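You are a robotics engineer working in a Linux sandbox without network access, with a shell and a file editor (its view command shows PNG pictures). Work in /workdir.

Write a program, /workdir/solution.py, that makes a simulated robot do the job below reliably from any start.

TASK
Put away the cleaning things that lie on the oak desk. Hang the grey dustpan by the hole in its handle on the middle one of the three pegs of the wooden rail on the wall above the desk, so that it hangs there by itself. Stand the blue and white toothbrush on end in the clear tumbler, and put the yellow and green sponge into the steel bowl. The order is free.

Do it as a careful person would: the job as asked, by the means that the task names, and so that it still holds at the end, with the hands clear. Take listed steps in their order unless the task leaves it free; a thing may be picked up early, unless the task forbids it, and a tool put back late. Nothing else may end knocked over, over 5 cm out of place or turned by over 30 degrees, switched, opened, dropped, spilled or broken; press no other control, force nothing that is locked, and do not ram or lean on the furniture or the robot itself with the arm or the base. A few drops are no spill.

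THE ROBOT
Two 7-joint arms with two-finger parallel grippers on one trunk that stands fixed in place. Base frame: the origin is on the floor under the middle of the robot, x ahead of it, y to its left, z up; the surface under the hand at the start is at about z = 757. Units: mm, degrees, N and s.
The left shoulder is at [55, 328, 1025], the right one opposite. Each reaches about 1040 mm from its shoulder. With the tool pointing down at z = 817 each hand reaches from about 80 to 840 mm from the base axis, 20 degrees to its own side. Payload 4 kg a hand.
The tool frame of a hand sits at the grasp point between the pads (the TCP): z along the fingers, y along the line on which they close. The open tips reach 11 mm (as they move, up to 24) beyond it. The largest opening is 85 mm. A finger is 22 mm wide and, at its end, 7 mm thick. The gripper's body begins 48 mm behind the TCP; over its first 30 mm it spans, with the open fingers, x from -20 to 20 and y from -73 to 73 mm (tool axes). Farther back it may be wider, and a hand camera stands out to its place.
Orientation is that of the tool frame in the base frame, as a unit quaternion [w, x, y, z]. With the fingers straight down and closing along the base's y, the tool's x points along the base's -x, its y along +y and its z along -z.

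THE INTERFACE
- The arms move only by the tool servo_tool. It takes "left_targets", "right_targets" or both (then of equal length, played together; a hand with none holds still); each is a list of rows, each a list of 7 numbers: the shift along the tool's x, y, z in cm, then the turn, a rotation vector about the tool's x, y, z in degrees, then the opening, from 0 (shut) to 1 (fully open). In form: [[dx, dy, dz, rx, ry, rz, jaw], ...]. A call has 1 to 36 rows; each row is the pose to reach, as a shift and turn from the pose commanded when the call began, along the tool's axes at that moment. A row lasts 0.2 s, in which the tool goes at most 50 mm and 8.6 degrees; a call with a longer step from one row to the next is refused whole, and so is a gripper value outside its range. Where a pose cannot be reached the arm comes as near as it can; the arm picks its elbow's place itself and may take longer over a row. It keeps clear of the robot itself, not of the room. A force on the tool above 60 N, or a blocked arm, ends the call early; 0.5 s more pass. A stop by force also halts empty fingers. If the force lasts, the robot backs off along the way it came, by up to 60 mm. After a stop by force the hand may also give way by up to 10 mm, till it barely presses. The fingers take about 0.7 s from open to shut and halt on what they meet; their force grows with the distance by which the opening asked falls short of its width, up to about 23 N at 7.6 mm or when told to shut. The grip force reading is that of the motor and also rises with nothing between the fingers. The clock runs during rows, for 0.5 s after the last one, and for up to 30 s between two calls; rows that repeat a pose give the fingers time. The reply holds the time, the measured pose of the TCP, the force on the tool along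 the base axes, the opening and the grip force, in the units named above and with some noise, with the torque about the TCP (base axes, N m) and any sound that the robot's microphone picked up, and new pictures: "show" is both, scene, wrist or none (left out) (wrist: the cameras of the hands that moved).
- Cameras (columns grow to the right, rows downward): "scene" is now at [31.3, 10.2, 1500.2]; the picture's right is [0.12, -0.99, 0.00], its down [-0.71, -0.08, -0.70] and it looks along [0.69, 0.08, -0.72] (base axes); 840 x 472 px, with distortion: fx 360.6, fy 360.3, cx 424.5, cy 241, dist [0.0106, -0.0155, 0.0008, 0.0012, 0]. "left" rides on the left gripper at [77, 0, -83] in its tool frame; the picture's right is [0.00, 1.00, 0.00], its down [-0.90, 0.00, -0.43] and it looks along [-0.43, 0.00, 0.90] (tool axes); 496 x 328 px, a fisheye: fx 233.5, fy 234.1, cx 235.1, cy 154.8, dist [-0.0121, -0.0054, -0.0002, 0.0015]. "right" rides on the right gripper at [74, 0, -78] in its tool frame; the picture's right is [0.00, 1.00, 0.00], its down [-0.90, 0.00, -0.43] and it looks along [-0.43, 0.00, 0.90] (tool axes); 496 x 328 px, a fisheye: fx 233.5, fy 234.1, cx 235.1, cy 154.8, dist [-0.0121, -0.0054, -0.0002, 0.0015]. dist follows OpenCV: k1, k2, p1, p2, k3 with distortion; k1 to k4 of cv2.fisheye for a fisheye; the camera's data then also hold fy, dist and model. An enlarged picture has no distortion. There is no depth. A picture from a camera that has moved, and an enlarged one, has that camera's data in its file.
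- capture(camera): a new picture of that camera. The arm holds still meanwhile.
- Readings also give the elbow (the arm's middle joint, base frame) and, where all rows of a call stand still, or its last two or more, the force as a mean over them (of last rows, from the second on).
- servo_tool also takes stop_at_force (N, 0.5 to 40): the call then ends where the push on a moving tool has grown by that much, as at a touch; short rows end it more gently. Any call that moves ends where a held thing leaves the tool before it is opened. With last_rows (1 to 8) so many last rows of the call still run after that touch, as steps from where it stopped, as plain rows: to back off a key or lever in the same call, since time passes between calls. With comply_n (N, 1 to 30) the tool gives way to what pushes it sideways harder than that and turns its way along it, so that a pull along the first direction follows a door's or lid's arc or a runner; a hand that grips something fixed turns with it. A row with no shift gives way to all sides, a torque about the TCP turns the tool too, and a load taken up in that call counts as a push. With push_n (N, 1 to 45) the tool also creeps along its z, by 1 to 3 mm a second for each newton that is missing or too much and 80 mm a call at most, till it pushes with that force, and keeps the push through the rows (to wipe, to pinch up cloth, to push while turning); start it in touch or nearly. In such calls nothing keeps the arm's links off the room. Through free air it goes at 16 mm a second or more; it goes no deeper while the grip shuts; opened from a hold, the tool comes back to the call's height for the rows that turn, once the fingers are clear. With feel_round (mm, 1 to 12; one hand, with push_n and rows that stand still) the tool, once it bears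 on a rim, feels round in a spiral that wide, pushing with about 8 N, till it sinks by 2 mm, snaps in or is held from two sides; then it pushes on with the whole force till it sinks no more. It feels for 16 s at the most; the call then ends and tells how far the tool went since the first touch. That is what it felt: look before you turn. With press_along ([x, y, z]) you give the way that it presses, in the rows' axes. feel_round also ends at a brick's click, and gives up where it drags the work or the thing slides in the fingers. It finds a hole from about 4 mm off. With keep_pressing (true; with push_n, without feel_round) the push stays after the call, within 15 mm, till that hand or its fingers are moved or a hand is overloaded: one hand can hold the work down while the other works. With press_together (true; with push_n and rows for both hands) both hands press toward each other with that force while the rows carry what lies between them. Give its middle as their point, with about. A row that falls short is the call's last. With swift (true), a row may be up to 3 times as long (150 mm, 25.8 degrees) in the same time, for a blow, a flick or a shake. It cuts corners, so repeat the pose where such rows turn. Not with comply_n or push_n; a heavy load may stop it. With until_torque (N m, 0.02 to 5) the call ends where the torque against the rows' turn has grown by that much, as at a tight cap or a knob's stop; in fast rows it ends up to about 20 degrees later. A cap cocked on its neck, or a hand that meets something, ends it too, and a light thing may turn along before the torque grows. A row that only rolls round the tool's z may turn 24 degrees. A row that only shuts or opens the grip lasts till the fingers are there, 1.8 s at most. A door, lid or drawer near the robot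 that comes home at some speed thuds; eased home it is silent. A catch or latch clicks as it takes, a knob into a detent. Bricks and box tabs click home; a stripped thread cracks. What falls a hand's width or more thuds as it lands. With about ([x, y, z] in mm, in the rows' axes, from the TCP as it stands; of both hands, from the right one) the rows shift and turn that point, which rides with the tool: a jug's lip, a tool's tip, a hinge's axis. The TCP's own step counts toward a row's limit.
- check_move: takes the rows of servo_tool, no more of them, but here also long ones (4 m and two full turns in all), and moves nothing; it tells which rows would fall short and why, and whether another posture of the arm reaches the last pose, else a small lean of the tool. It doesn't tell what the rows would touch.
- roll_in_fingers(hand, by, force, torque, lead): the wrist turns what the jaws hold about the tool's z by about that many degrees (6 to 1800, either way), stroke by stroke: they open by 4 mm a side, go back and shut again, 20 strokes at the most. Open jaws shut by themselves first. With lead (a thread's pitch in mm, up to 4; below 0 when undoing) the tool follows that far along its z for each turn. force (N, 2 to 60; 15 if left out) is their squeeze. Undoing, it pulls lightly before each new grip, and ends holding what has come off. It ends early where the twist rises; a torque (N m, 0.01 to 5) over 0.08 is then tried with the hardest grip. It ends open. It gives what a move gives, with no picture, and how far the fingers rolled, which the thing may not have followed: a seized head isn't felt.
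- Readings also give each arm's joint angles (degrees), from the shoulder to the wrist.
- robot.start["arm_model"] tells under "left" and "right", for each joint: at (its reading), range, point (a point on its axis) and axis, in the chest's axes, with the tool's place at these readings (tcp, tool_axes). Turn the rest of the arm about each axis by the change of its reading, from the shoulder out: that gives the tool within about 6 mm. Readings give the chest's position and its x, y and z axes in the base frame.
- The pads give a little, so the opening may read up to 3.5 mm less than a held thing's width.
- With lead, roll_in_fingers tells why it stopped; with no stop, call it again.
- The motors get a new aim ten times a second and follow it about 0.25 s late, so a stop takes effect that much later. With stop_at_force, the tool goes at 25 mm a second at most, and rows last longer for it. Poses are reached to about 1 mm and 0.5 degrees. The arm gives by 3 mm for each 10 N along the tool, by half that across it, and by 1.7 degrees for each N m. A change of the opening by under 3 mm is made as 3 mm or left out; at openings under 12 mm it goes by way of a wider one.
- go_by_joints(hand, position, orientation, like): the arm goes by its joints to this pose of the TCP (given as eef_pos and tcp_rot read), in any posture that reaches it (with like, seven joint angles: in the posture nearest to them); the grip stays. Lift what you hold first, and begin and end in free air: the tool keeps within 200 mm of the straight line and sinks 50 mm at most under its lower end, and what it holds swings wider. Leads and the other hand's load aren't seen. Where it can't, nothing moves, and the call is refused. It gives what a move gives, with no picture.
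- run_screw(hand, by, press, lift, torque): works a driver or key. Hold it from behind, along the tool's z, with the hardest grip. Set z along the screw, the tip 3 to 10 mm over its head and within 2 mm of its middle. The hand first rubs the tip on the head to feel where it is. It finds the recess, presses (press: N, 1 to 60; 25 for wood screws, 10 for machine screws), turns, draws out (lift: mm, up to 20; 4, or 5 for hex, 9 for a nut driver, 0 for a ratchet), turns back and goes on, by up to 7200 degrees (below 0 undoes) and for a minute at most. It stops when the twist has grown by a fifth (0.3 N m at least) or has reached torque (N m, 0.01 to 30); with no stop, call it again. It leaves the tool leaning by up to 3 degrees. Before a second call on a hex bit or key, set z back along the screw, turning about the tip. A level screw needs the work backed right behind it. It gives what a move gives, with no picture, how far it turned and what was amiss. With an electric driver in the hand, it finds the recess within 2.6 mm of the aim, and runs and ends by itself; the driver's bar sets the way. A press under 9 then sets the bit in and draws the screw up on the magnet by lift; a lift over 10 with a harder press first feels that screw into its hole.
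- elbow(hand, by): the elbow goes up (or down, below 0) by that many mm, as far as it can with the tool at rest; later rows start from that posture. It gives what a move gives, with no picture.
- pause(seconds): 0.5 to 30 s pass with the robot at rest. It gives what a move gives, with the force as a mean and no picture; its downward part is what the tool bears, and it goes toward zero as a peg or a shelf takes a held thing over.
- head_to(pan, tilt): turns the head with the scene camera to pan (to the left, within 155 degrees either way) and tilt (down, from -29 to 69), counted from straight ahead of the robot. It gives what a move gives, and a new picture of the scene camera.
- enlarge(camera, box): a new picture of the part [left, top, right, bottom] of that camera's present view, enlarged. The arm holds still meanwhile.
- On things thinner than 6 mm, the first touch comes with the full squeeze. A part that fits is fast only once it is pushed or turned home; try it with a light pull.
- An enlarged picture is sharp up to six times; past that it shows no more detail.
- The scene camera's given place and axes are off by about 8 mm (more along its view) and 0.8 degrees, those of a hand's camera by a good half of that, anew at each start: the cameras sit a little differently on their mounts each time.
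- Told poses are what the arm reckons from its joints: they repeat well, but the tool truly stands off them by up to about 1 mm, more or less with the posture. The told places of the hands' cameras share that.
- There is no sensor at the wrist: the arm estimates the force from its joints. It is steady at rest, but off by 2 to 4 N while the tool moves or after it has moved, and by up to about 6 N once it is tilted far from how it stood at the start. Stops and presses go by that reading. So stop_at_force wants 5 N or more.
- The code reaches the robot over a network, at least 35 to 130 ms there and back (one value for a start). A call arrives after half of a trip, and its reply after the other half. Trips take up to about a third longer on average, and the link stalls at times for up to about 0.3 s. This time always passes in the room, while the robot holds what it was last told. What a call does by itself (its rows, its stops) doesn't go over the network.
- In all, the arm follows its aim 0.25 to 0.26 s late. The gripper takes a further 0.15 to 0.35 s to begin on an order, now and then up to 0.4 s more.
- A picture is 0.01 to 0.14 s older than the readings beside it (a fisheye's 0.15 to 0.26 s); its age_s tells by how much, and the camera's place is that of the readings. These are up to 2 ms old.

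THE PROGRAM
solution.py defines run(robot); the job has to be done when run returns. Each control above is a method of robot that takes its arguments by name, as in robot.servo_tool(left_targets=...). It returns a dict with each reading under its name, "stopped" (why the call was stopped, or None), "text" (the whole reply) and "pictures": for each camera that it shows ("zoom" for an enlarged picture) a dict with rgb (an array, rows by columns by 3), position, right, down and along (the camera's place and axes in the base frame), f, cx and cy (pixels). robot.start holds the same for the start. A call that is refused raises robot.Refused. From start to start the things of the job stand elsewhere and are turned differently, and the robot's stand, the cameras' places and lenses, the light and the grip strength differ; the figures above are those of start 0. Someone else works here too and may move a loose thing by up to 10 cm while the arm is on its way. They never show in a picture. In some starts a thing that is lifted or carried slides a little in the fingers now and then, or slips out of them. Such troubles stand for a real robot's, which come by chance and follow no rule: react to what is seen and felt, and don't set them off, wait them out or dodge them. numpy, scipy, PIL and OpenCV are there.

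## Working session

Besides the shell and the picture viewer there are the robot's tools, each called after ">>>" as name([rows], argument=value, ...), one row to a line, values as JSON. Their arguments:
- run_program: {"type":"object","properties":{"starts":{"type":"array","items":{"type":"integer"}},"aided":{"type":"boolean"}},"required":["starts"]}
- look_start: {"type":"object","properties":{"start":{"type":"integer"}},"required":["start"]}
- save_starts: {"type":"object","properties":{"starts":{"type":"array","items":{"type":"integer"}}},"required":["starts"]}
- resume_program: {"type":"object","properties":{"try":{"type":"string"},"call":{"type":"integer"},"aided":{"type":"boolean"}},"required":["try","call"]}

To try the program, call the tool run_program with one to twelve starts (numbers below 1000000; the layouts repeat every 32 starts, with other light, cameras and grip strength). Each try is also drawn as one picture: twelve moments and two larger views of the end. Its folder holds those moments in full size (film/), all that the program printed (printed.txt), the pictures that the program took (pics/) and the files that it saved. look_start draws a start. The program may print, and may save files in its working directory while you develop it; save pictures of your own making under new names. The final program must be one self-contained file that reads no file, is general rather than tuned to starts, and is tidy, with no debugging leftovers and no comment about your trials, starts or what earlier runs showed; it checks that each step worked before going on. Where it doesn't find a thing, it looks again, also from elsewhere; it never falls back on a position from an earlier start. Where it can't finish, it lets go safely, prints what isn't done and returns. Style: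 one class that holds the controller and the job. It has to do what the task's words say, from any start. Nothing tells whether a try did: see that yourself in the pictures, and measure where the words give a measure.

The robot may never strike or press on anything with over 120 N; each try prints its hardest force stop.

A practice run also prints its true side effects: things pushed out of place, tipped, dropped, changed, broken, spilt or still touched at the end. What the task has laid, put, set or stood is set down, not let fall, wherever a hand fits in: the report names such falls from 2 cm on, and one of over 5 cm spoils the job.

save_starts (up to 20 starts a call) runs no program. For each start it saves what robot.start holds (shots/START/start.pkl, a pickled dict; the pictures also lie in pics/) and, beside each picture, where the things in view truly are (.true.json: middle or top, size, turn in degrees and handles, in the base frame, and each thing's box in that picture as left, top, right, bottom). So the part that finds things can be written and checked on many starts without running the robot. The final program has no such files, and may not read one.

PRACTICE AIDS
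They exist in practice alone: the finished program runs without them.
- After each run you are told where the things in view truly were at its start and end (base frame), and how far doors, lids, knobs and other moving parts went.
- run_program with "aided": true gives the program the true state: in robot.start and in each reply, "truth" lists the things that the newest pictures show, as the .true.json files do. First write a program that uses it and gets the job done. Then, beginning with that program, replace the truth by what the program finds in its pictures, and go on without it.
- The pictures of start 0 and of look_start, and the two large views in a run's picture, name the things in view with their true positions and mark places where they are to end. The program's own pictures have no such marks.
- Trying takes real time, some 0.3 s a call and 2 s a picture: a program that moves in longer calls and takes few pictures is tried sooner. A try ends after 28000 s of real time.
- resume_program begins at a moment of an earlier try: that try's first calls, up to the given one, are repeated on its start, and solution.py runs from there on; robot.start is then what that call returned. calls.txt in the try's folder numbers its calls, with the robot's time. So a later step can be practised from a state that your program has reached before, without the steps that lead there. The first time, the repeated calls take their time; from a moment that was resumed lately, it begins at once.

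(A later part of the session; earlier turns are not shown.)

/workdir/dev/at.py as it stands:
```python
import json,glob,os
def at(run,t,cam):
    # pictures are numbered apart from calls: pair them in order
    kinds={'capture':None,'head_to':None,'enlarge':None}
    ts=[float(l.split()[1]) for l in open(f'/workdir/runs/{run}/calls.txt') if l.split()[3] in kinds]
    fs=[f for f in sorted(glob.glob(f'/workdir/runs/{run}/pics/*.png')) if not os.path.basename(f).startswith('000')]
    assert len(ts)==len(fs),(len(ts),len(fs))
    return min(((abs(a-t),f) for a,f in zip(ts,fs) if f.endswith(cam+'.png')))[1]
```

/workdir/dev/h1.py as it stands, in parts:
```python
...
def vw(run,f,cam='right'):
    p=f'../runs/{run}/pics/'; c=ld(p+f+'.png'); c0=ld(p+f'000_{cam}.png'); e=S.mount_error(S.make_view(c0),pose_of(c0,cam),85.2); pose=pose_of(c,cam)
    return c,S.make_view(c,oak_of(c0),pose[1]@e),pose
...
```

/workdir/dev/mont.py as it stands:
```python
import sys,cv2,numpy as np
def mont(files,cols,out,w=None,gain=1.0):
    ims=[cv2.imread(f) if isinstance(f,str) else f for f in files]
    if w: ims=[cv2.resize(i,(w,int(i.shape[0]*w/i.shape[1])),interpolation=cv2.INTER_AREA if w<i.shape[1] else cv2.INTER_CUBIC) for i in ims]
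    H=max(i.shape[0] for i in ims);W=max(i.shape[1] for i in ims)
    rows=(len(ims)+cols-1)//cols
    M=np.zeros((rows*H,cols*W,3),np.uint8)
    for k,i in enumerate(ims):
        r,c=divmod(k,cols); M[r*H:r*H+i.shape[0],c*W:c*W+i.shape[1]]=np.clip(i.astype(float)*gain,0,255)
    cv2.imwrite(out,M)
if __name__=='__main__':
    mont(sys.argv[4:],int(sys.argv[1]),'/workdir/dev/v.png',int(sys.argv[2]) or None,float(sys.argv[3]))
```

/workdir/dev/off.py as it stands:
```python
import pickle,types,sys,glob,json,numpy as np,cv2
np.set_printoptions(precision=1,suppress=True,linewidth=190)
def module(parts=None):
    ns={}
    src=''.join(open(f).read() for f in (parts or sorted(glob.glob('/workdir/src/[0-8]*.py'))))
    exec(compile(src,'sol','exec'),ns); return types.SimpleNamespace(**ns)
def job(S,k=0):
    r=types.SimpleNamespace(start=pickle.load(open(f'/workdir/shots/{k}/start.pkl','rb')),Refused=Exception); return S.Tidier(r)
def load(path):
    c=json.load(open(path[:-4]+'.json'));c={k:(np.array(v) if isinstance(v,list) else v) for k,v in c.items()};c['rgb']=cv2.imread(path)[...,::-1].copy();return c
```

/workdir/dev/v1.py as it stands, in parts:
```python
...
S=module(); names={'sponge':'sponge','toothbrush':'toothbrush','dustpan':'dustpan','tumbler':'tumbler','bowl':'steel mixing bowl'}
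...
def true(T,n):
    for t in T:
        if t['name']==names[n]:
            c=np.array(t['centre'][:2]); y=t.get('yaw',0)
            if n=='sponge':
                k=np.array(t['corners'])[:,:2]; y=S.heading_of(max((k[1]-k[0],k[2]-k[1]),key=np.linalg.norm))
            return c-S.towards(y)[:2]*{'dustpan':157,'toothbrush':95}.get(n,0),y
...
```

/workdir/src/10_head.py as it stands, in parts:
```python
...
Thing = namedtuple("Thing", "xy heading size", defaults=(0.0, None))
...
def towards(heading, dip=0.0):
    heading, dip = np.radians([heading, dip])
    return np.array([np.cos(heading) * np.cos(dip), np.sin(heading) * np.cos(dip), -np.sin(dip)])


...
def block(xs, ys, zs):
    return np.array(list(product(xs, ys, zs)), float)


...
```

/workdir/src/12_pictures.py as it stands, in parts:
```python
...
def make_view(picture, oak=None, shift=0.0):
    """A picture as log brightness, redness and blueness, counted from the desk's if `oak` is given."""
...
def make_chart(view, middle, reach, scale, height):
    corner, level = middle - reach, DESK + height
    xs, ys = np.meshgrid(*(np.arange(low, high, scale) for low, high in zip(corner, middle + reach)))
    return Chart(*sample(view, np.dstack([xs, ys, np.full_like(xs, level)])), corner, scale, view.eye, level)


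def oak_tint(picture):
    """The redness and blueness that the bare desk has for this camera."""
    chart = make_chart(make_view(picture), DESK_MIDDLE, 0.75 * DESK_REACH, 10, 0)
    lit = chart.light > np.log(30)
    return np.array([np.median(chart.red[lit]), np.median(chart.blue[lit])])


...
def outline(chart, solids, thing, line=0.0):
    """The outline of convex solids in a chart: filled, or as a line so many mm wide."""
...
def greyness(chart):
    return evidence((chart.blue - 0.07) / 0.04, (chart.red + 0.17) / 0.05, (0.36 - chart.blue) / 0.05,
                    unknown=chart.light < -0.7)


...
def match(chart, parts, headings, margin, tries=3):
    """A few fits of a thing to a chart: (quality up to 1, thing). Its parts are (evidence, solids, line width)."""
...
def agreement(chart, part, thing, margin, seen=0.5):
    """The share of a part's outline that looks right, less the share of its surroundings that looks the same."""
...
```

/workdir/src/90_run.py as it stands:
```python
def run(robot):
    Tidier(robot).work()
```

>>> run_program(starts=[28,29,30,31,32,33,35,36,37,39,40,42])

```text
start 28: the program ran to its end; ended at 222 s after 102 calls; force stops 0; side effects: none; picture: runs/021_start28/film.png
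truly, at the start (base frame, mm): dustpan middle [642.0, 200.0, 789.0], turned 0.0 degrees; middle peg top [932.0, -150.0, 1226.0], turned -90.0 degrees; toothbrush middle [429.0, 462.0, 765.0], turned 49.0 degrees; tumbler middle [491.0, -12.0, 803.0], turned 170.0 degrees; sponge middle [400.0, 197.0, 773.0]; steel mixing bowl middle [381.0, -225.0, 807.0], turned -3.0 degrees; surface spray bottle trigger middle [437.0, -401.0, 982.0], turned to -0.0 degrees (shut 0.0, open 20.0); soap dispenser pump middle [299.0, -425.0, 915.0], slid to -0.0 (shut 0.0, open 13.0); surface spray bottle middle [450.0, -435.0, 892.0], turned -70.0 degrees; soap dispenser middle [290.0, -430.0, 825.0], turned -150.0 degrees; tail comb middle [295.0, 430.0, 759.0], turned -82.0 degrees; comb middle [280.0, 180.0, 759.0], turned -96.0 degrees
truly, at the end (base frame, mm): dustpan middle [921.0, -150.0, 1064.0], turned -179.0 degrees; middle peg top [932.0, -150.0, 1226.0], turned -90.0 degrees; toothbrush middle [483.0, -35.0, 848.0], turned -102.0 degrees; tumbler middle [491.0, -12.0, 803.0], turned 170.0 degrees; sponge middle [377.0, -224.0, 778.0]; steel mixing bowl middle [381.0, -225.0, 807.0], turned -3.0 degrees; surface spray bottle trigger middle [437.0, -401.0, 982.0], turned to -0.0 degrees (shut 0.0, open 20.0); soap dispenser pump middle [299.0, -425.0, 915.0], slid to -0.0 (shut 0.0, open 13.0); surface spray bottle middle [450.0, -435.0, 892.0], turned -70.0 degrees; soap dispenser middle [290.0, -430.0, 825.0], turned -150.0 degrees; tail comb middle [295.0, 430.0, 759.0], turned -82.0 degrees
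truly, parts that move: surface spray bottle trigger turns from 0 (shut) to 20 (open) degrees: -0 at the start, -0 to -0 on the way, -0 at the end; soap dispenser pump slides from 0 (shut) to 13 (open) mm: -0 at the start, -0 to -0 on the way, -0 at the end; hair dryer switch slides from 0 (shut) to 20 (open) mm: -0 at the start, -0 to -0 on the way, -0 at the end
All three things are put away.

start 29: the program ran to its end; ended at 209 s after 99 calls; force stops 0; side effects: none; picture: runs/021_start29/film.png
truly, at the start (base frame, mm): dustpan middle [642.0, 250.0, 789.0], turned 0.0 degrees; middle peg top [932.0, -100.0, 1226.0], turned -90.0 degrees; toothbrush middle [400.0, 343.0, 765.0], turned -103.0 degrees; tumbler middle [436.0, 22.0, 803.0], turned 169.0 degrees; sponge middle [542.0, 64.0, 773.0]; steel mixing bowl middle [314.0, -170.0, 807.0], turned -176.0 degrees; surface spray bottle trigger middle [437.0, -351.0, 982.0], turned to -0.0 degrees (shut 0.0, open 20.0); surface spray bottle middle [450.0, -385.0, 892.0], turned -70.0 degrees; soap dispenser pump middle [299.0, -375.0, 915.0], slid to -0.0 (shut 0.0, open 13.0); hair dryer plug middle [750.0, -488.0, 897.0], turned -180.0 degrees; soap dispenser middle [290.0, -380.0, 825.0], turned -150.0 degrees; tail comb middle [295.0, 480.0, 759.0], turned -82.0 degrees; comb middle [280.0, 230.0, 759.0], turned -96.0 degrees
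truly, at the end (base frame, mm): dustpan middle [922.0, -100.0, 1064.0], turned 179.0 degrees; middle peg top [932.0, -100.0, 1226.0], turned -90.0 degrees; toothbrush middle [426.0, -1.0, 847.0], turned -120.0 degrees; tumbler middle [436.0, 22.0, 803.0], turned 169.0 degrees; sponge middle [310.0, -173.0, 779.0]; steel mixing bowl middle [314.0, -170.0, 807.0], turned -176.0 degrees; surface spray bottle trigger middle [437.0, -351.0, 982.0], turned to -0.0 degrees (shut 0.0, open 20.0); soap dispenser pump middle [299.0, -375.0, 915.0], slid to -0.0 (shut 0.0, open 13.0); surface spray bottle middle [450.0, -385.0, 892.0], turned -70.0 degrees; soap dispenser middle [290.0, -380.0, 825.0], turned -150.0 degrees; tail comb middle [295.0, 480.0, 759.0], turned -82.0 degrees
truly, parts that move: surface spray bottle trigger turns from 0 (shut) to 20 (open) degrees: -0 at the start, -0 to -0 on the way, -0 at the end; soap dispenser pump slides from 0 (shut) to 13 (open) mm: -0 at the start, -0 to -0 on the way, -0 at the end; hair dryer switch slides from 0 (shut) to 20 (open) mm: -0 at the start, -0 to -0 on the way, -0 at the end
All three things are put away.

start 30: the program ran to its end; ended at 195 s after 89 calls; force stops 0; side effects: none; picture: runs/021_start30/film.png
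truly, at the start (base frame, mm): dustpan middle [642.0, 150.0, 789.0], turned 0.0 degrees; middle peg top [932.0, -200.0, 1226.0], turned -90.0 degrees; toothbrush middle [379.0, 319.0, 765.0], turned 75.0 degrees; tumbler middle [534.0, -28.0, 803.0], turned -179.0 degrees; sponge middle [376.0, 83.0, 773.0]; steel mixing bowl middle [372.0, -275.0, 807.0], turned 92.0 degrees; surface spray bottle trigger middle [437.0, -451.0, 982.0], turned to -0.0 degrees (shut 0.0, open 20.0); soap dispenser pump middle [299.0, -475.0, 915.0], slid to -0.0 (shut 0.0, open 13.0); surface spray bottle middle [450.0, -485.0, 892.0], turned -70.0 degrees; soap dispenser middle [290.0, -480.0, 825.0], turned -150.0 degrees; tail comb middle [295.0, 380.0, 759.0], turned -82.0 degrees; comb middle [280.0, 130.0, 759.0], turned -96.0 degrees; nail brush middle [290.0, -70.0, 774.0], turned -78.0 degrees
truly, at the end (base frame, mm): dustpan middle [922.0, -200.0, 1064.0], turned 180.0 degrees; middle peg top [932.0, -200.0, 1226.0], turned -90.0 degrees; toothbrush middle [540.0, -52.0, 847.0], turned -68.0 degrees; tumbler middle [534.0, -28.0, 803.0], turned -179.0 degrees; sponge middle [370.0, -277.0, 778.0]; steel mixing bowl middle [372.0, -275.0, 807.0], turned 92.0 degrees; surface spray bottle trigger middle [437.0, -451.0, 982.0], turned to -0.0 degrees (shut 0.0, open 20.0); soap dispenser pump middle [299.0, -475.0, 915.0], slid to -0.0 (shut 0.0, open 13.0); surface spray bottle middle [450.0, -485.0, 892.0], turned -70.0 degrees; soap dispenser middle [290.0, -480.0, 825.0], turned -150.0 degrees; tail comb middle [295.0, 380.0, 759.0], turned -82.0 degrees; nail brush middle [290.0, -70.0, 774.0], turned -78.0 degrees
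truly, parts that move: surface spray bottle trigger turns from 0 (shut) to 20 (open) degrees: -0 at the start, -0 to -0 on the way, -0 at the end; soap dispenser pump slides from 0 (shut) to 13 (open) mm: -0 at the start, -0 to -0 on the way, -0 at the end; hair dryer switch slides from 0 (shut) to 20 (open) mm: -0 at the start, -0 to -0 on the way, -0 at the end
All three things are put away.

start 31: the program ran to its end; ended at 216 s after 102 calls; force stops 0; side effects: none; picture: runs/021_start31/film.png
truly, at the start (base frame, mm): dustpan middle [692.0, 150.0, 789.0], turned 0.0 degrees; middle peg top [982.0, -200.0, 1226.0], turned -90.0 degrees; toothbrush middle [458.0, 444.0, 765.0], turned 112.0 degrees; tumbler middle [531.0, -55.0, 803.0], turned -155.0 degrees; sponge middle [418.0, 20.0, 773.0]; steel mixing bowl middle [400.0, -280.0, 807.0], turned -90.0 degrees; surface spray bottle trigger middle [487.0, -451.0, 982.0], turned to -0.0 degrees (shut 0.0, open 20.0); soap dispenser pump middle [349.0, -475.0, 915.0], slid to -0.0 (shut 0.0, open 13.0); surface spray bottle middle [500.0, -485.0, 892.0], turned -70.0 degrees; soap dispenser middle [340.0, -480.0, 825.0], turned -150.0 degrees; tail comb middle [345.0, 380.0, 759.0], turned -82.0 degrees; comb middle [330.0, 130.0, 759.0], turned -96.0 degrees; nail brush middle [340.0, -70.0, 774.0], turned -78.0 degrees
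truly, at the end (base frame, mm): dustpan middle [973.0, -200.0, 1064.0], turned -179.0 degrees; middle peg top [982.0, -200.0, 1226.0], turned -90.0 degrees; toothbrush middle [529.0, -79.0, 848.0], turned -89.0 degrees; tumbler middle [531.0, -55.0, 803.0], turned -155.0 degrees; sponge middle [398.0, -278.0, 778.0]; steel mixing bowl middle [400.0, -280.0, 807.0], turned -90.0 degrees; surface spray bottle trigger middle [487.0, -451.0, 982.0], turned to -0.0 degrees (shut 0.0, open 20.0); soap dispenser pump middle [349.0, -475.0, 915.0], slid to -0.0 (shut 0.0, open 13.0); surface spray bottle middle [500.0, -485.0, 892.0], turned -70.0 degrees; soap dispenser middle [340.0, -480.0, 825.0], turned -150.0 degrees; tail comb middle [345.0, 380.0, 759.0], turned -82.0 degrees; nail brush middle [340.0, -70.0, 774.0], turned -78.0 degrees
truly, parts that move: surface spray bottle trigger turns from 0 (shut) to 20 (open) degrees: -0 at the start, -0 to -0 on the way, -0 at the end; soap dispenser pump slides from 0 (shut) to 13 (open) mm: -0 at the start, -0 to -0 on the way, -0 at the end; hair dryer switch slides from 0 (shut) to 20 (open) mm: -0 at the start, -0 to -0 on the way, -0 at the end
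All three things are put away.

start 32: the program ran to its end; ended at 205 s after 100 calls; force stops 0; side effects: none; picture: runs/021_start32/film.png
truly, at the start (base frame, mm): dustpan middle [642.0, 200.0, 789.0], turned 0.0 degrees; middle peg top [932.0, -150.0, 1226.0], turned -90.0 degrees; toothbrush middle [396.0, 265.0, 765.0], turned 118.0 degrees; tumbler middle [489.0, -1.0, 803.0], turned -45.0 degrees; sponge middle [369.0, 46.0, 773.0]; steel mixing bowl middle [350.0, -230.0, 807.0], turned -90.0 degrees; surface spray bottle trigger middle [437.0, -401.0, 982.0], turned to -0.0 degrees (shut 0.0, open 20.0); soap dispenser pump middle [299.0, -425.0, 915.0], slid to -0.0 (shut 0.0, open 13.0); surface spray bottle middle [450.0, -435.0, 892.0], turned -70.0 degrees; soap dispenser middle [290.0, -430.0, 825.0], turned -150.0 degrees; tail comb middle [295.0, 430.0, 759.0], turned -82.0 degrees; comb middle [280.0, 180.0, 759.0], turned -96.0 degrees
truly, at the end (base frame, mm): dustpan middle [921.0, -150.0, 1064.0], turned -178.0 degrees; middle peg top [932.0, -150.0, 1226.0], turned -90.0 degrees; toothbrush middle [480.0, 23.0, 847.0], turned 106.0 degrees; tumbler middle [489.0, -1.0, 803.0], turned -45.0 degrees; sponge middle [348.0, -226.0, 779.0]; steel mixing bowl middle [350.0, -230.0, 807.0], turned -90.0 degrees; surface spray bottle trigger middle [437.0, -401.0, 982.0], turned to -0.0 degrees (shut 0.0, open 20.0); soap dispenser pump middle [299.0, -425.0, 915.0], slid to -0.0 (shut 0.0, open 13.0); surface spray bottle middle [450.0, -435.0, 892.0], turned -70.0 degrees; soap dispenser middle [290.0, -430.0, 825.0], turned -150.0 degrees; tail comb middle [295.0, 430.0, 759.0], turned -82.0 degrees
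truly, parts that move: surface spray bottle trigger turns from 0 (shut) to 20 (open) degrees: -0 at the start, -0 to -0 on the way, -0 at the end; soap dispenser pump slides from 0 (shut) to 13 (open) mm: -0 at the start, -0 to -0 on the way, -0 at the end; hair dryer switch slides from 0 (shut) to 20 (open) mm: -0 at the start, -0 to -0 on the way, -0 at the end
All three things are put away.

start 33: the program ran to its end; ended at 228 s after 105 calls; force stops 0; side effects: none; picture: runs/021_start33/film.png
truly, at the start (base frame, mm): dustpan middle [692.0, 150.0, 789.0], turned 0.0 degrees; middle peg top [982.0, -200.0, 1226.0], turned -90.0 degrees; toothbrush middle [490.0, 394.0, 765.0], turned 56.0 degrees; tumbler middle [510.0, -97.0, 803.0], turned 10.0 degrees; sponge middle [420.0, 70.0, 773.0]; steel mixing bowl middle [400.0, -280.0, 807.0], turned -90.0 degrees; surface spray bottle trigger middle [487.0, -451.0, 982.0], turned to -0.0 degrees (shut 0.0, open 20.0); soap dispenser pump middle [349.0, -475.0, 915.0], slid to -0.0 (shut 0.0, open 13.0); surface spray bottle middle [500.0, -485.0, 892.0], turned -70.0 degrees; soap dispenser middle [340.0, -480.0, 825.0], turned -150.0 degrees; tail comb middle [345.0, 380.0, 759.0], turned -82.0 degrees; comb middle [330.0, 130.0, 759.0], turned -96.0 degrees; nail brush middle [340.0, -70.0, 774.0], turned -78.0 degrees
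truly, at the end (base frame, mm): dustpan middle [969.0, -200.0, 1064.0], turned -178.0 degrees; middle peg top [982.0, -200.0, 1226.0], turned -90.0 degrees; toothbrush middle [501.0, -120.0, 848.0], turned -106.0 degrees; tumbler middle [510.0, -97.0, 803.0], turned 10.0 degrees; sponge middle [398.0, -279.0, 778.0]; steel mixing bowl middle [400.0, -280.0, 807.0], turned -90.0 degrees; surface spray bottle trigger middle [487.0, -451.0, 982.0], turned to -0.0 degrees (shut 0.0, open 20.0); soap dispenser pump middle [349.0, -475.0, 915.0], slid to -0.0 (shut 0.0, open 13.0); surface spray bottle middle [500.0, -485.0, 892.0], turned -70.0 degrees; soap dispenser middle [340.0, -480.0, 825.0], turned -150.0 degrees; tail comb middle [345.0, 380.0, 759.0], turned -82.0 degrees; nail brush middle [340.0, -70.0, 774.0], turned -78.0 degrees
truly, parts that move: surface spray bottle trigger turns from 0 (shut) to 20 (open) degrees: -0 at the start, -0 to -0 on the way, -0 at the end; soap dispenser pump slides from 0 (shut) to 13 (open) mm: -0 at the start, -0 to -0 on the way, -0 at the end; hair dryer switch slides from 0 (shut) to 20 (open) mm: -0 at the start, -0 to -0 on the way, -0 at the end
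All three things are put away.

start 35: the program ran to its end; ended at 451 s after 205 calls; force stops 0; side effects: none; picture: runs/021_start35/film.png
truly, at the start (base frame, mm): dustpan middle [692.0, 200.0, 789.0], turned 0.0 degrees; middle peg top [982.0, -150.0, 1226.0], turned -90.0 degrees; toothbrush middle [354.0, 310.0, 765.0], turned -1.0 degrees; tumbler middle [566.0, 7.0, 803.0], turned -126.0 degrees; sponge middle [417.0, 114.0, 773.0]; steel mixing bowl middle [450.0, -220.0, 807.0], turned -91.0 degrees; surface spray bottle trigger middle [487.0, -401.0, 982.0], turned to -0.0 degrees (shut 0.0, open 20.0); soap dispenser pump middle [349.0, -425.0, 915.0], slid to -0.0 (shut 0.0, open 13.0); surface spray bottle middle [500.0, -435.0, 892.0], turned -70.0 degrees; soap dispenser middle [340.0, -430.0, 825.0], turned -150.0 degrees; tail comb middle [345.0, 430.0, 759.0], turned -82.0 degrees; comb middle [330.0, 180.0, 759.0], turned -96.0 degrees; hair dryer plug middle [800.0, -538.0, 897.0], turned -180.0 degrees
truly, at the end (base frame, mm): dustpan middle [972.0, -150.0, 1064.0], turned -180.0 degrees; middle peg top [982.0, -150.0, 1226.0], turned -90.0 degrees; toothbrush middle [577.0, -19.0, 846.0], turned -64.0 degrees; tumbler middle [566.0, 7.0, 803.0], turned -126.0 degrees; sponge middle [449.0, -220.0, 777.0]; steel mixing bowl middle [450.0, -220.0, 807.0], turned -91.0 degrees; surface spray bottle trigger middle [487.0, -401.0, 982.0], turned to -0.0 degrees (shut 0.0, open 20.0); soap dispenser pump middle [349.0, -425.0, 915.0], slid to -0.0 (shut 0.0, open 13.0); surface spray bottle middle [500.0, -435.0, 892.0], turned -70.0 degrees; soap dispenser middle [340.0, -430.0, 825.0], turned -150.0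 degrees; tail comb middle [348.0, 419.0, 759.0], turned -82.0 degrees
truly, parts that move: surface spray bottle trigger turns from 0 (shut) to 20 (open) degrees: -0 at the start, -0 to -0 on the way, -0 at the end; soap dispenser pump slides from 0 (shut) to 13 (open) mm: -0 at the start, -0 to -0 on the way, -0 at the end; hair dryer switch slides from 0 (shut) to 20 (open) mm: -0 at the start, -0 to -0 on the way, -0 at the end
stand_toothbrush: stopped in row 4 (left hand): the held thing left the tool; the commanded pose is now the measured one
  at 186.2
stand_toothbrush: stopped in row 4 (left hand): the held thing left the tool; the commanded pose is now the measured one
  at 209.6
stand_toothbrush: the fingers missed the toothbrush
  at 234.7
stand_toothbrush: stopped in row 4 (left hand): the held thing left the tool; the commanded pose is now the measured one
  at 258.0
stand_toothbrush: stopped in row 7 (left hand): the held thing left the tool; the commanded pose is now the measured one
  at 297.2
stand_toothbrush: the toothbrush isn't where it was
  at 311.5
stand_toothbrush: the toothbrush isn't where it was
  at 325.4
stand_toothbrush: the toothbrush isn't where it was
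  at 339.4
stand_toothbrush: the toothbrush isn't where it was
  at 353.3
stand_toothbrush: the toothbrush isn't where it was
  at 367.1
stand_toothbrush: the toothbrush isn't where it was
  at 381.0
stand_toothbrush: the toothbrush isn't where it was
  at 394.9
stand_toothbrush: the toothbrush isn't where it was
  at 409.0
stand_toothbrush: the toothbrush isn't where it was
  at 422.9
stand_toothbrush: the toothbrush isn't where it was
  at 436.9
stand_toothbrush: the toothbrush isn't where it was
  at 450.8
Not put away: toothbrush.

start 36: the program ran to its end; ended at 232 s after 103 calls; force stops 0; side effects: none; picture: runs/021_start36/film.png
truly, at the start (base frame, mm): dustpan middle [642.0, 200.0, 789.0], turned 0.0 degrees; middle peg top [932.0, -150.0, 1226.0], turned -90.0 degrees; toothbrush middle [448.0, 407.0, 765.0], turned 26.0 degrees; tumbler middle [391.0, -20.0, 803.0], turned -136.0 degrees; sponge middle [371.0, 152.0, 773.0]; steel mixing bowl middle [350.0, -230.0, 807.0], turned -90.0 degrees; surface spray bottle trigger middle [437.0, -401.0, 982.0], turned to -0.0 degrees (shut 0.0, open 20.0); soap dispenser pump middle [299.0, -425.0, 915.0], slid to -0.0 (shut 0.0, open 13.0); surface spray bottle middle [450.0, -435.0, 892.0], turned -70.0 degrees; soap dispenser middle [290.0, -430.0, 825.0], turned -150.0 degrees; tail comb middle [295.0, 430.0, 759.0], turned -82.0 degrees; comb middle [280.0, 180.0, 759.0], turned -96.0 degrees
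truly, at the end (base frame, mm): dustpan middle [919.0, -150.0, 1064.0], turned 180.0 degrees; middle peg top [932.0, -150.0, 1226.0], turned -90.0 degrees; toothbrush middle [382.0, -43.0, 847.0], turned -116.0 degrees; tumbler middle [391.0, -20.0, 803.0], turned -136.0 degrees; sponge middle [350.0, -232.0, 778.0]; steel mixing bowl middle [350.0, -230.0, 807.0], turned -90.0 degrees; surface spray bottle trigger middle [437.0, -401.0, 982.0], turned to -0.0 degrees (shut 0.0, open 20.0); soap dispenser pump middle [299.0, -425.0, 915.0], slid to -0.0 (shut 0.0, open 13.0); surface spray bottle middle [450.0, -435.0, 892.0], turned -70.0 degrees; soap dispenser middle [290.0, -430.0, 825.0], turned -150.0 degrees; tail comb middle [295.0, 430.0, 759.0], turned -82.0 degrees
truly, parts that move: surface spray bottle trigger turns from 0 (shut) to 20 (open) degrees: -0 at the start, -0 to -0 on the way, -0 at the end; soap dispenser pump slides from 0 (shut) to 13 (open) mm: -0 at the start, -0 to -0 on the way, -0 at the end; hair dryer switch slides from 0 (shut) to 20 (open) mm: -0 at the start, -0 to -0 on the way, -0 at the end
All three things are put away.

start 37: the program ran to its end; ended at 216 s after 104 calls; force stops 0; side effects: none; picture: runs/021_start37/film.png
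truly, at the start (base frame, mm): dustpan middle [642.0, 150.0, 789.0], turned 0.0 degrees; middle peg top [932.0, -200.0, 1226.0], turned -90.0 degrees; toothbrush middle [332.0, 407.0, 765.0], turned -89.0 degrees; tumbler middle [395.0, -88.0, 803.0], turned 4.0 degrees; sponge middle [401.0, 66.0, 773.0]; steel mixing bowl middle [350.0, -280.0, 807.0], turned -90.0 degrees; surface spray bottle trigger middle [437.0, -451.0, 982.0], turned to -0.0 degrees (shut 0.0, open 20.0); soap dispenser pump middle [299.0, -475.0, 915.0], slid to -0.0 (shut 0.0, open 13.0); surface spray bottle middle [450.0, -485.0, 892.0], turned -70.0 degrees; soap dispenser middle [290.0, -480.0, 825.0], turned -150.0 degrees; tail comb middle [295.0, 380.0, 759.0], turned -82.0 degrees; comb middle [280.0, 130.0, 759.0], turned -96.0 degrees; nail brush middle [290.0, -70.0, 774.0], turned -78.0 degrees
truly, at the end (base frame, mm): dustpan middle [922.0, -200.0, 1064.0], turned 180.0 degrees; middle peg top [932.0, -200.0, 1226.0], turned -90.0 degrees; toothbrush middle [380.0, -108.0, 848.0], turned -116.0 degrees; tumbler middle [395.0, -88.0, 803.0], turned 4.0 degrees; sponge middle [348.0, -277.0, 779.0]; steel mixing bowl middle [350.0, -280.0, 807.0], turned -90.0 degrees; surface spray bottle trigger middle [437.0, -451.0, 982.0], turned to -0.0 degrees (shut 0.0, open 20.0); soap dispenser pump middle [299.0, -475.0, 915.0], slid to -0.0 (shut 0.0, open 13.0); surface spray bottle middle [450.0, -485.0, 892.0], turned -70.0 degrees; soap dispenser middle [290.0, -480.0, 825.0], turned -150.0 degrees; tail comb middle [295.0, 380.0, 759.0], turned -82.0 degrees; nail brush middle [290.0, -70.0, 774.0], turned -78.0 degrees
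truly, parts that move: surface spray bottle trigger turns from 0 (shut) to 20 (open) degrees: -0 at the start, -0 to -0 on the way, -0 at the end; soap dispenser pump slides from 0 (shut) to 13 (open) mm: -0 at the start, -0 to -0 on the way, -0 at the end; hair dryer switch slides from 0 (shut) to 20 (open) mm: -0 at the start, -0 to -0 on the way, -0 at the end
All three things are put away.

start 39: the program ran to its end; ended at 340 s after 145 calls; force stops 0; side effects: none; picture: runs/021_start39/film.png
truly, at the start (base frame, mm): dustpan middle [642.0, 100.0, 789.0], turned 0.0 degrees; middle peg top [932.0, -250.0, 1226.0], turned -90.0 degrees; toothbrush middle [428.0, 340.0, 765.0], turned 59.0 degrees; tumbler middle [455.0, -151.0, 803.0], turned 171.0 degrees; sponge middle [372.0, 70.0, 773.0]; steel mixing bowl middle [350.0, -330.0, 807.0], turned -90.0 degrees; surface spray bottle trigger middle [437.0, -501.0, 982.0], turned to -0.0 degrees (shut 0.0, open 20.0); soap dispenser pump middle [299.0, -525.0, 915.0], slid to -0.0 (shut 0.0, open 13.0); surface spray bottle middle [450.0, -535.0, 892.0], turned -70.0 degrees; tail comb middle [295.0, 330.0, 759.0], turned -82.0 degrees; soap dispenser middle [290.0, -530.0, 825.0], turned -150.0 degrees; nail brush middle [290.0, -120.0, 774.0], turned -78.0 degrees
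truly, at the end (base frame, mm): dustpan middle [702.0, 250.0, 789.0], turned -32.0 degrees; toothbrush middle [445.0, -174.0, 847.0], turned -106.0 degrees; tumbler middle [455.0, -151.0, 803.0], turned 171.0 degrees; sponge middle [351.0, -325.0, 779.0]; steel mixing bowl middle [350.0, -330.0, 807.0], turned -90.0 degrees; surface spray bottle trigger middle [437.0, -501.0, 982.0], turned to -0.0 degrees (shut 0.0, open 20.0); soap dispenser pump middle [299.0, -525.0, 915.0], slid to -0.0 (shut 0.0, open 13.0); surface spray bottle middle [450.0, -535.0, 892.0], turned -70.0 degrees; soap dispenser middle [290.0, -530.0, 825.0], turned -150.0 degrees; nail brush middle [290.0, -120.0, 774.0], turned -78.0 degrees; tail comb middle [295.0, 330.0, 759.0], turned -82.0 degrees; hair dryer switch middle [699.0, -285.0, 801.0], slid to -0.0 (shut 0.0, open 20.0)
truly, parts that move: surface spray bottle trigger turns from 0 (shut) to 20 (open) degrees: -0 at the start, -0 to -0 on the way, -0 at the end; soap dispenser pump slides from 0 (shut) to 13 (open) mm: -0 at the start, -0 to -0 on the way, -0 at the end; hair dryer switch slides from 0 (shut) to 20 (open) mm: -0 at the start, -0 to -0 on the way, -0 at the end
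hang_dustpan: stopped in row 12 (right hand): the held thing left the tool; the commanded pose is now the measured one
  at 124.5
hang_dustpan: the dustpan isn't where it was
  at 195.1
hang_dustpan: the dustpan isn't where it was
  at 204.2
hang_dustpan: the dustpan isn't where it was
  at 213.3
hang_dustpan: the dustpan isn't where it was
  at 222.4
hang_dustpan: the dustpan isn't where it was
  at 247.3
hang_dustpan: the dustpan isn't where it was
  at 256.1
hang_dustpan: the dustpan isn't where it was
  at 265.8
hang_dustpan: the dustpan isn't where it was
  at 274.9
hang_dustpan: the dustpan isn't where it was
  at 284.8
hang_dustpan: the dustpan isn't where it was
  at 294.7
hang_dustpan: the dustpan isn't where it was
  at 303.7
hang_dustpan: the dustpan isn't where it was
  at 312.7
hang_dustpan: the dustpan isn't where it was
  at 321.7
hang_dustpan: the dustpan isn't where it was
  at 331.3
hang_dustpan: the dustpan isn't where it was
  at 340.4
Not put away: dustpan.

start 40: the program ran to its end; ended at 199 s after 97 calls; force stops 0; side effects: none; picture: runs/021_start40/film.png
truly, at the start (base frame, mm): dustpan middle [642.0, 200.0, 789.0], turned 0.0 degrees; middle peg top [932.0, -150.0, 1226.0], turned -90.0 degrees; toothbrush middle [441.0, 184.0, 765.0], turned -91.0 degrees; tumbler middle [508.0, -5.0, 803.0], turned 176.0 degrees; sponge middle [363.0, 166.0, 773.0]; steel mixing bowl middle [350.0, -230.0, 807.0], turned -90.0 degrees; surface spray bottle trigger middle [437.0, -401.0, 982.0], turned to -0.0 degrees (shut 0.0, open 20.0); soap dispenser pump middle [299.0, -425.0, 915.0], slid to -0.0 (shut 0.0, open 13.0); surface spray bottle middle [450.0, -435.0, 892.0], turned -70.0 degrees; soap dispenser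 middle [290.0, -430.0, 825.0], turned -150.0 degrees; tail comb middle [295.0, 430.0, 759.0], turned -82.0 degrees; comb middle [280.0, 180.0, 759.0], turned -96.0 degrees
truly, at the end (base frame, mm): dustpan middle [922.0, -150.0, 1064.0], turned 179.0 degrees; middle peg top [932.0, -150.0, 1226.0], turned -90.0 degrees; toothbrush middle [501.0, -29.0, 847.0], turned -106.0 degrees; tumbler middle [508.0, -5.0, 803.0], turned 176.0 degrees; sponge middle [347.0, -230.0, 778.0]; steel mixing bowl middle [350.0, -230.0, 807.0], turned -90.0 degrees; surface spray bottle trigger middle [437.0, -401.0, 982.0], turned to -0.0 degrees (shut 0.0, open 20.0); soap dispenser pump middle [299.0, -425.0, 915.0], slid to -0.0 (shut 0.0, open 13.0); surface spray bottle middle [450.0, -435.0, 892.0], turned -70.0 degrees; soap dispenser middle [290.0, -430.0, 825.0], turned -150.0 degrees; tail comb middle [295.0, 430.0, 759.0], turned -82.0 degrees
truly, parts that move: surface spray bottle trigger turns from 0 (shut) to 20 (open) degrees: -0 at the start, -0 to -0 on the way, -0 at the end; soap dispenser pump slides from 0 (shut) to 13 (open) mm: -0 at the start, -0 to -0 on the way, -0 at the end; hair dryer switch slides from 0 (shut) to 20 (open) mm: -0 at the start, -0 to -0 on the way, -0 at the end
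All three things are put away.

start 42: the program ran to its end; ended at 241 s after 112 calls; force stops 0; side effects: none; picture: runs/021_start42/film.png
truly, at the start (base frame, mm): dustpan middle [692.0, 150.0, 789.0], turned 0.0 degrees; middle peg top [982.0, -200.0, 1226.0], turned -90.0 degrees; toothbrush middle [501.0, 403.0, 765.0], turned 161.0 degrees; tumbler middle [546.0, -28.0, 803.0], turned 88.0 degrees; sponge middle [415.0, 55.0, 773.0]; steel mixing bowl middle [390.0, -284.0, 807.0], turned 2.0 degrees; surface spray bottle trigger middle [487.0, -451.0, 982.0], turned to -0.0 degrees (shut 0.0, open 20.0); soap dispenser pump middle [349.0, -475.0, 915.0], slid to -0.0 (shut 0.0, open 13.0); surface spray bottle middle [500.0, -485.0, 892.0], turned -70.0 degrees; soap dispenser middle [340.0, -480.0, 825.0], turned -150.0 degrees; tail comb middle [345.0, 380.0, 759.0], turned -82.0 degrees; comb middle [330.0, 130.0, 759.0], turned -96.0 degrees; nail brush middle [340.0, -70.0, 774.0], turned -78.0 degrees
truly, at the end (base frame, mm): dustpan middle [973.0, -200.0, 1064.0], turned -180.0 degrees; middle peg top [982.0, -200.0, 1226.0], turned -90.0 degrees; toothbrush middle [553.0, -51.0, 847.0], turned -71.0 degrees; tumbler middle [546.0, -28.0, 803.0], turned 88.0 degrees; sponge middle [385.0, -282.0, 779.0]; steel mixing bowl middle [390.0, -284.0, 807.0], turned 2.0 degrees; surface spray bottle trigger middle [487.0, -451.0, 982.0], turned to -0.0 degrees (shut 0.0, open 20.0); soap dispenser pump middle [349.0, -475.0, 915.0], slid to -0.0 (shut 0.0, open 13.0); surface spray bottle middle [500.0, -485.0, 892.0], turned -70.0 degrees; soap dispenser middle [340.0, -480.0, 825.0], turned -150.0 degrees; tail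 comb middle [345.0, 380.0, 759.0], turned -82.0 degrees; nail brush middle [340.0, -70.0, 774.0], turned -78.0 degrees
truly, parts that move: surface spray bottle trigger turns from 0 (shut) to 20 (open) degrees: -0 at the start, -0 to -0 on the way, -0 at the end; soap dispenser pump slides from 0 (shut) to 13 (open) mm: -0 at the start, -0 to -0 on the way, -0 at the end; hair dryer switch slides from 0 (shut) to 20 (open) mm: -0 at the start, -0 to -0 on the way, -0 at the end
stand_toothbrush: the fingers missed the toothbrush
  at 181.7
All three things are put away.
```

```bash
cd /workdir; awk '$1>95 && $1<250' runs/021_start39/trace.txt | tr -s ' ' | grep -v "bowl H" | awk '{printf "%s | ", $0}'; echo; echo; awk '$1>100 && $1<120 || $1>186 && $1<196' runs/021_start39/all.txt | cut -c1-150; echo; awk '$1>160 && $1<200' runs/021_start42/trace.txt | tr -s ' ' | awk '{printf "%s | ", $0}'; echo;  awk '$1>164 && $1<176' runs/021_start42/all.txt | cut -c1-150; python3 - <<'EOF'
import sys,glob; sys.path.insert(0,'dev')
from at import at
import subprocess
fs=[at('021_start39',125,'scene'),at('021_start39',190,'left'),at('021_start39',243,'left'),at('021_start42',166,'left'),at('021_start42',188,'left'),at('021_start35',218,'left')]
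subprocess.run(['python3','dev/mont.py','3','560','1.2']+fs)
EOF
```

```text
 99.1 hole 0.34 [-3.4 -0. 0.4] |  99.1 dustp h 0.81 [483.9 101.5] 0.0 | 107.8 grip r [559.8 100.9 805.8] w21.6 f27 | 107.8 hole 0.40 [76.6 0.3 0.3] | 124.5 after trouble | 138.6 tooth h 0.86 [379. 261.1] 58.6 | 148.8 grip l [438.3 359.9 781.6] w10.4 f27 | 161.4 tumbl H 0.70 [ 454. -152.8] 0.0 | 167.4 release l [ 452.2 -159.2 891.1] w 10.1 | 176.1 area 845 | 179.7 area 938 | 191.0 hole 0.05 [10.2 2.6 8.8] | 191.0 dustp h 0.39 [654.6 276.3] 68.1 | 195.1 after trouble | 200.1 hole 0.06 [ 8. 6.2 18.4] | 200.1 dustp h 0.40 [652.2 279.1] 66.8 | 204.2 after trouble | 209.1 hole 0.06 [11.8 5.7 13.7] | 209.1 dustp h 0.40 [651.7 279.2] 66.0 | 213.3 after trouble | 218.3 hole 0.06 [14.8 3.8 15.3] | 218.3 dustp h 0.40 [649.7 278.1] 65.1 | 222.4 after trouble | 227.3 hole 0.05 [12.9 4.2 16.4] | 227.3 dustp h 0.40 [651.2 277.9] 66.0 | 234.4 hole 0.29 [-1.5 0.9 6.4] | 234.4 dustp h 0.61 [562.5 338.1] -31.7 | 243.0 hole 0.02 [-18.8 6.1 2.9] | 243.0 dustp h 0.24 [535.2 324.8] 2.7 | 247.3 after trouble | 

102.0 servo r [556.1  97.7 864.9] z[-0.  0. -1.] w54.7 g0 F[0.8, -3.2, 0.2] q[ 54  59  37  50 148 -79 -26] 
103.3 servo r [560.2 102.  849.6] z[ 0.  0. -1.] w54.7 g0 F[0.0, -1.1, 1.2] q[ 53  61  37  48 148 -78 -26] 
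105.8 servo r [559.9 101.  805.7] z[-0.  0. -1.] w54.7 g0 F[0.1, -1.1, 1.4] q[ 54  64  36  51 146 -73 -25] 
107.8 servo r [559.8 100.9 805.8] z[-0.  0. -1.] w21.6 g27 F[0.6, 0.0, 0.7] q[ 54  64  36  52 146 -73 -25] 
107.8 enlarge right
113.5 servo r [559.5 101.5 890.2] z[ 0.   0.9 -0.4] w22.0 g27 F[-1.6, -3.2, -1.5] q[ 15  54  -3  91  94 -58  50] 
116.3 servo r [ 565.9  101.6 1046.9] z[ 0.1  1.  -0.2] w0.0 g19 F[-2.7, -2.2, -2.1] q[  8  44 -10  94  87 -64  20] stopped in row 12 (right hand): the
119.6 go_by r [ 484.3  -43.1 1008.5] z[-0.1  0.6 -0.8] w0.0 g20 F[-1.5, -1.9, 0.7] q[ 40  29  40  92 125 -78 -26] 
187.6 servo l [ 400.5  469.6 1130.4] z[ 0. -0. -1.] w85.3 g0 F[0.3, 0.7, 0.3] q[ 37  15  79  85 165 -92  71] 
191.0 go_by l [619.8 298.1 865.4] z[-0.  0. -1.] w85.3 g0 F[-0.2, -0.1, 0.5] q[ 23  47  38  77 150 -66  49] 
191.0 capture left
195.1 go_by l [ 399.3  470.3 1130.3] z[ 0.  0. -1.] w85.3 g0 F[0.6, -0.4, 0.3] q[ 37  15  79  85 166 -92  71] 

163.3 tooth h 0.87 [590.5 370.6] 159.9 | 181.7 after trouble | 194.6 tooth h 0.86 [565.6 321.2] 166.6 | 
166.4 servo l [475.5 402.8 843. ] z[ 0. -0. -1.] w28.4 g0 F[1.8, -0.8, 0.6] q[ -30   34  -28  107 -158  -44    6] 
167.5 servo l [482.8 410.  831. ] z[-0. -0. -1.] w28.4 g0 F[1.8, -0.6, 0.3] q[ -30   36  -28  106 -156  -44    9] 
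169.8 servo l [482.2 410.5 785.9] z[ 0. -0. -1.] w28.4 g0 F[1.5, 0.2, 3.0] q[ -28   41  -25  108 -152  -37    6] 
171.6 servo l [482.  410.1 780.9] z[ 0. -0. -1.] w28.4 g0 F[1.7, -1.1, 2.7] q[ -28   41  -25  109 -152  -36    5] 
172.7 servo l [482.5 410.4 781.1] z[ 0. -0. -1.] w0.0 g25 F[1.3, -0.3, 2.5] q[ -28   41  -25  108 -152  -36    6] 
174.1 servo l [482.6 411.  781.1] z[ 0.  0. -1.] w24.8 g0 F[2.0, 0.5, 3.0] q[ -28   41  -25  108 -152  -36    5] 
175.6 servo l [481.6 410.  841. ] z[ 0.  0. -1.] w24.8 g0 F[1.9, -0.8, -0.1] q[ -31   35  -30  106 -156  -45    9] 
```

View /workdir/dev/v.png

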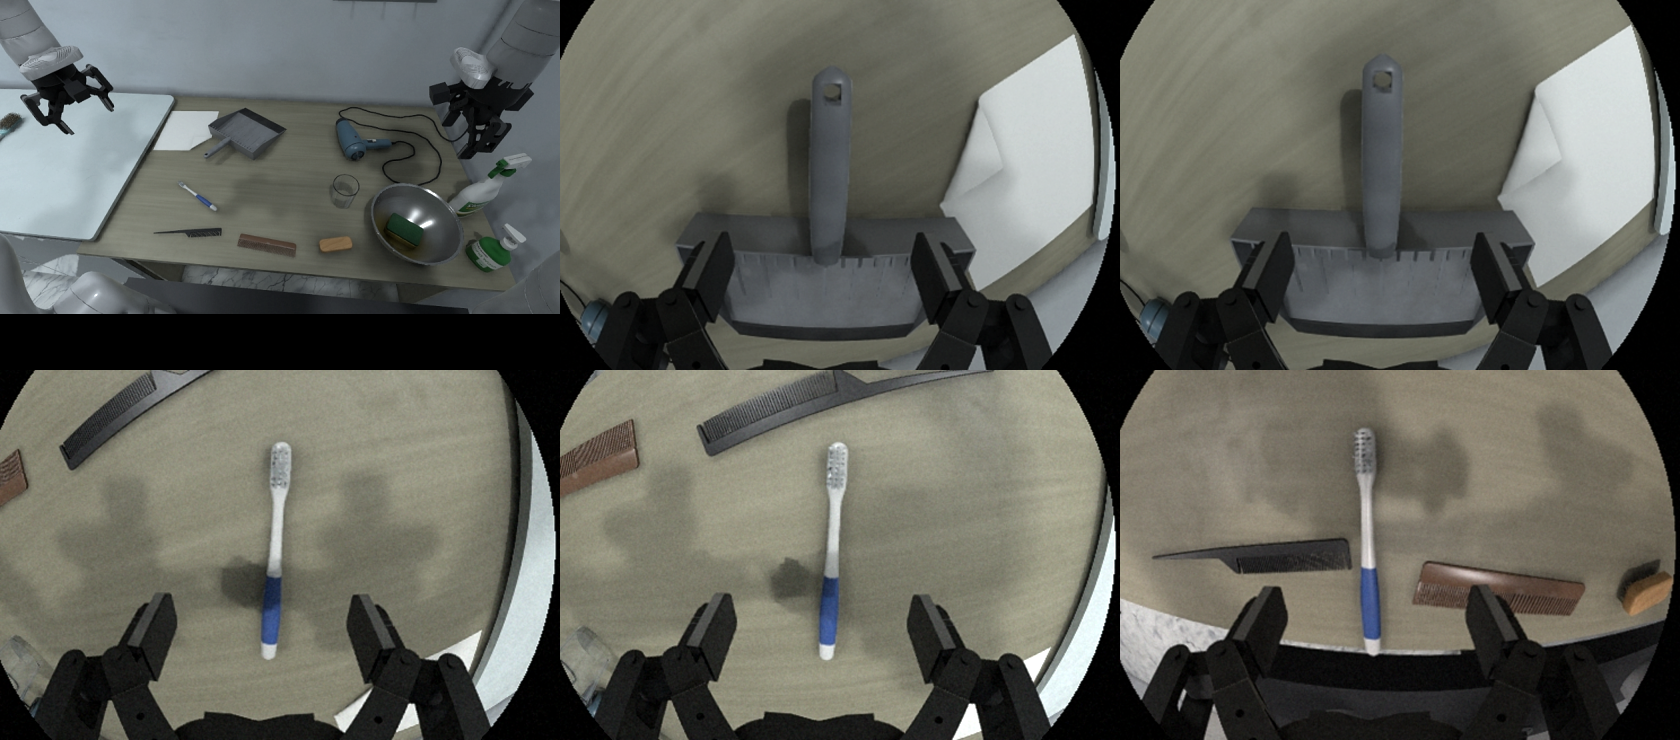

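```bash
cd /workdir/dev; cat v1.py | head -40; cat > p1.py <<'EOF'
from h1 import *
from at import at
def V(run,t,cam):
    return vw(run,os.path.basename(at(run,t,cam))[:-4],cam)[1]
if __name__=='__main__':
  ims=[]
  for t in (191,243):
    v=V('021_start39',t,'left'); tr=S.Thing(np.array([702,250.])-157*S.towards(-32)[:2],-32)
    ch=S.make_chart(v,tr.xy+100*S.towards(-32)[:2],np.full(2,250),1.5,45); signs=np.where(ch.light>0.75,-1,S.greyness(ch))
    parts=[(signs,[S.PAN_BODY],0),(signs,[S.PAN_HANDLE],0)]
    print([(round(q,2),x.xy.round(),round(x.heading)) for q,x in S.match(ch,parts,range(0,360,6),12,6)],[S.agreement(ch,p,tr,12) for p in parts])
    b=S.outline(ch,[S.PAN_BODY],tr,1.5)+S.outline(ch,[S.PAN_HANDLE],tr,1.5)
    for m in (signs*127+128,np.nan_to_num(ch.light)*127+128,np.nan_to_num(ch.blue)*400+60):
        im=np.dstack([np.clip(m,0,255)]*3).astype(np.uint8); im[b>0]=(0,0,255); ims.append(im)
  mont(ims,3,'v.png')
EOF
python3 p1.py
```

```text
from off import *
import time
S=module(); names={'sponge':'sponge','toothbrush':'toothbrush','dustpan':'dustpan','tumbler':'tumbler','bowl':'steel mixing bowl'}
def oak_of(c):
    ch=S.make_chart(S.make_view(c),np.array([590,50.]),np.array([310,400.]),10,0); ok=ch.light>np.log(30); return np.array([np.median(ch.red[ok]),np.median(ch.blue[ok])])
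def true(T,n):
    for t in T:
        if t['name']==names[n]:
            c=np.array(t['centre'][:2]); y=t.get('yaw',0)
            if n=='sponge':
                k=np.array(t['corners'])[:,:2]; y=S.heading_of(max((k[1]-k[0],k[2]-k[1]),key=np.linalg.norm))
            return c-S.towards(y)[:2]*{'dustpan':157,'toothbrush':95}.get(n,0),y
if __name__=='__main__':
  which=sys.argv[1].split(',') if len(sys.argv)>1 else names
  for k in range(32):
    c=load(f'../shots/{k}/pics/000_scene.png'); T=json.load(open(f'../shots/{k}/pics/000_scene.true.json')); T=T if isinstance(T,list) else T['things']
    v=S.make_view(c,oak_of(c)); s='%2d'%k
    for n in which:
        t0=time.time(); q,t=getattr(S,'find_'+n)(v,S.DESK_MIDDLE,S.DESK_REACH,{'tumbler':1.5,'toothbrush':2.5}.get(n,3.)); xy,y=true(T,n)
        dy=S.wrap(t.heading-y,180 if n=='sponge' else 360) if n not in('tumbler','bowl') else 0
        s+=' | %s %.2f %4.0f %4.0f %4.0f%s %.1fs'%(n[:3],q,*(t.xy-xy),dy,'E' if t.size and t.size[2]>40 else '',time.time()-t0)
    print(s,flush=True)
[(np.float32(0.23), array([538., 329.]), 1), (np.float32(0.39), array([659., 273.]), 71), (np.float32(0.23), array([594., 445.]), -42), (np.float32(0.28), array([743., 255.]), 89), (np.float32(0.26), array([678., 456.]), -80), (np.float32(0.18), array([788., 557.]), -108)] [np.float32(0.7039198), np.float32(0.7936531)]
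[(np.float32(0.26), array([538., 323.]), 1), (np.float32(0.34), array([611., 447.]), -52), (np.float32(0.27), array([743., 257.]), 89), (np.float32(0.28), array([606., 233.]), 46), (np.float32(-0.01), array([816., 538.]), -120), (np.float32(0.19), array([786., 544.]), -109)] [np.float32(0.70845187), np.float32(0.81790125)]
```

View /workdir/dev/v.png

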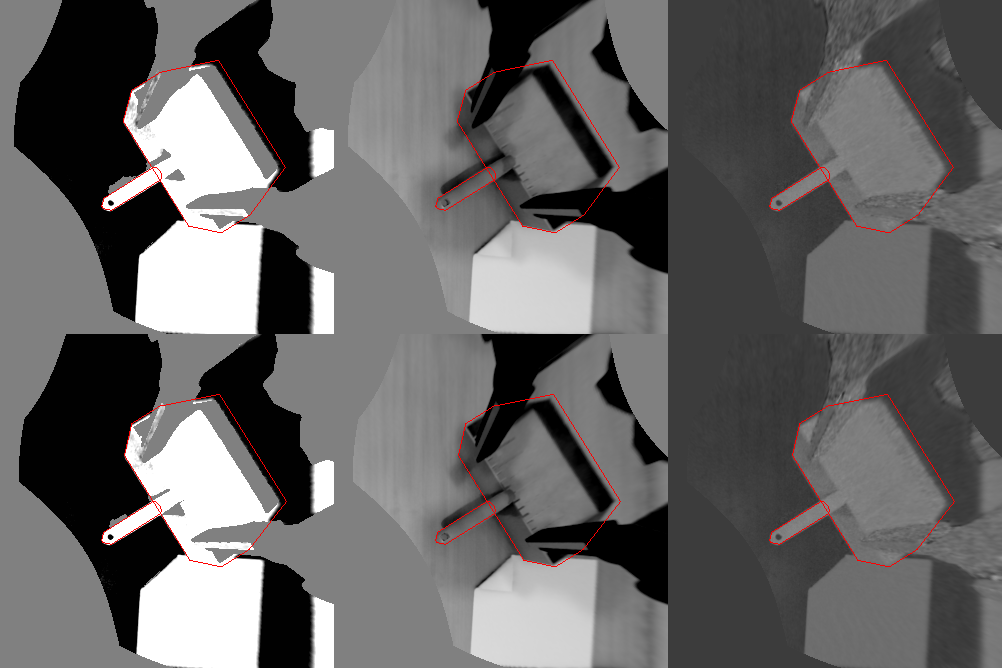

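```bash
cd /workdir/dev; cat > p2.py <<'EOF'
from p1 import *
rows=[]
for k in range(32):
    T=json.load(open(f'../shots/{k}/pics/000_scene.true.json')); T=T if isinstance(T,list) else T['things']; tr=S.Thing(*true(T,'dustpan')); r=[]
    for cam in ('scene','left'):
        c=load(f'../shots/{k}/pics/000_{cam}.png'); v=S.make_view(c,S.oak_tint(c))
        ch=S.make_chart(v,S.DESK_MIDDLE,S.DESK_REACH,3,45); m=cv2.erode(S.outline(ch,[S.PAN_BODY,S.PAN_HANDLE],tr),np.ones((7,7)))>0
        pp=S.outline(ch,[S.block((170,260),(280,370),(0,))],tr)>0
        r+=[*np.nanpercentile(ch.light[m],[50,90,99]),*np.nanpercentile(ch.light[pp],[50,80])]
    rows.append(r)
rows=np.array(rows); np.set_printoptions(precision=2,suppress=True,linewidth=200); print(rows.min(0)); print(np.median(rows,0)); print(rows.max(0)); print(np.sort(rows[:,1])[-8:],np.sort(rows[:,4])[:8])
EOF
python3 p2.py
```

```text
[-0.06  0.02  0.04  0.38  0.49 -0.48 -0.08 -0.05 -1.37 -0.1 ]
[-0.02  0.05  0.07  0.57  0.65 -0.18 -0.03  0.01  0.46  0.53]
[ 0.02  0.1   0.13  0.74  0.76 -0.05  0.02  0.05  0.67  0.73]
[0.06 0.06 0.06 0.06 0.07 0.09 0.09 0.1 ] [0.49 0.5  0.51 0.51 0.52 0.53 0.55 0.55]
```

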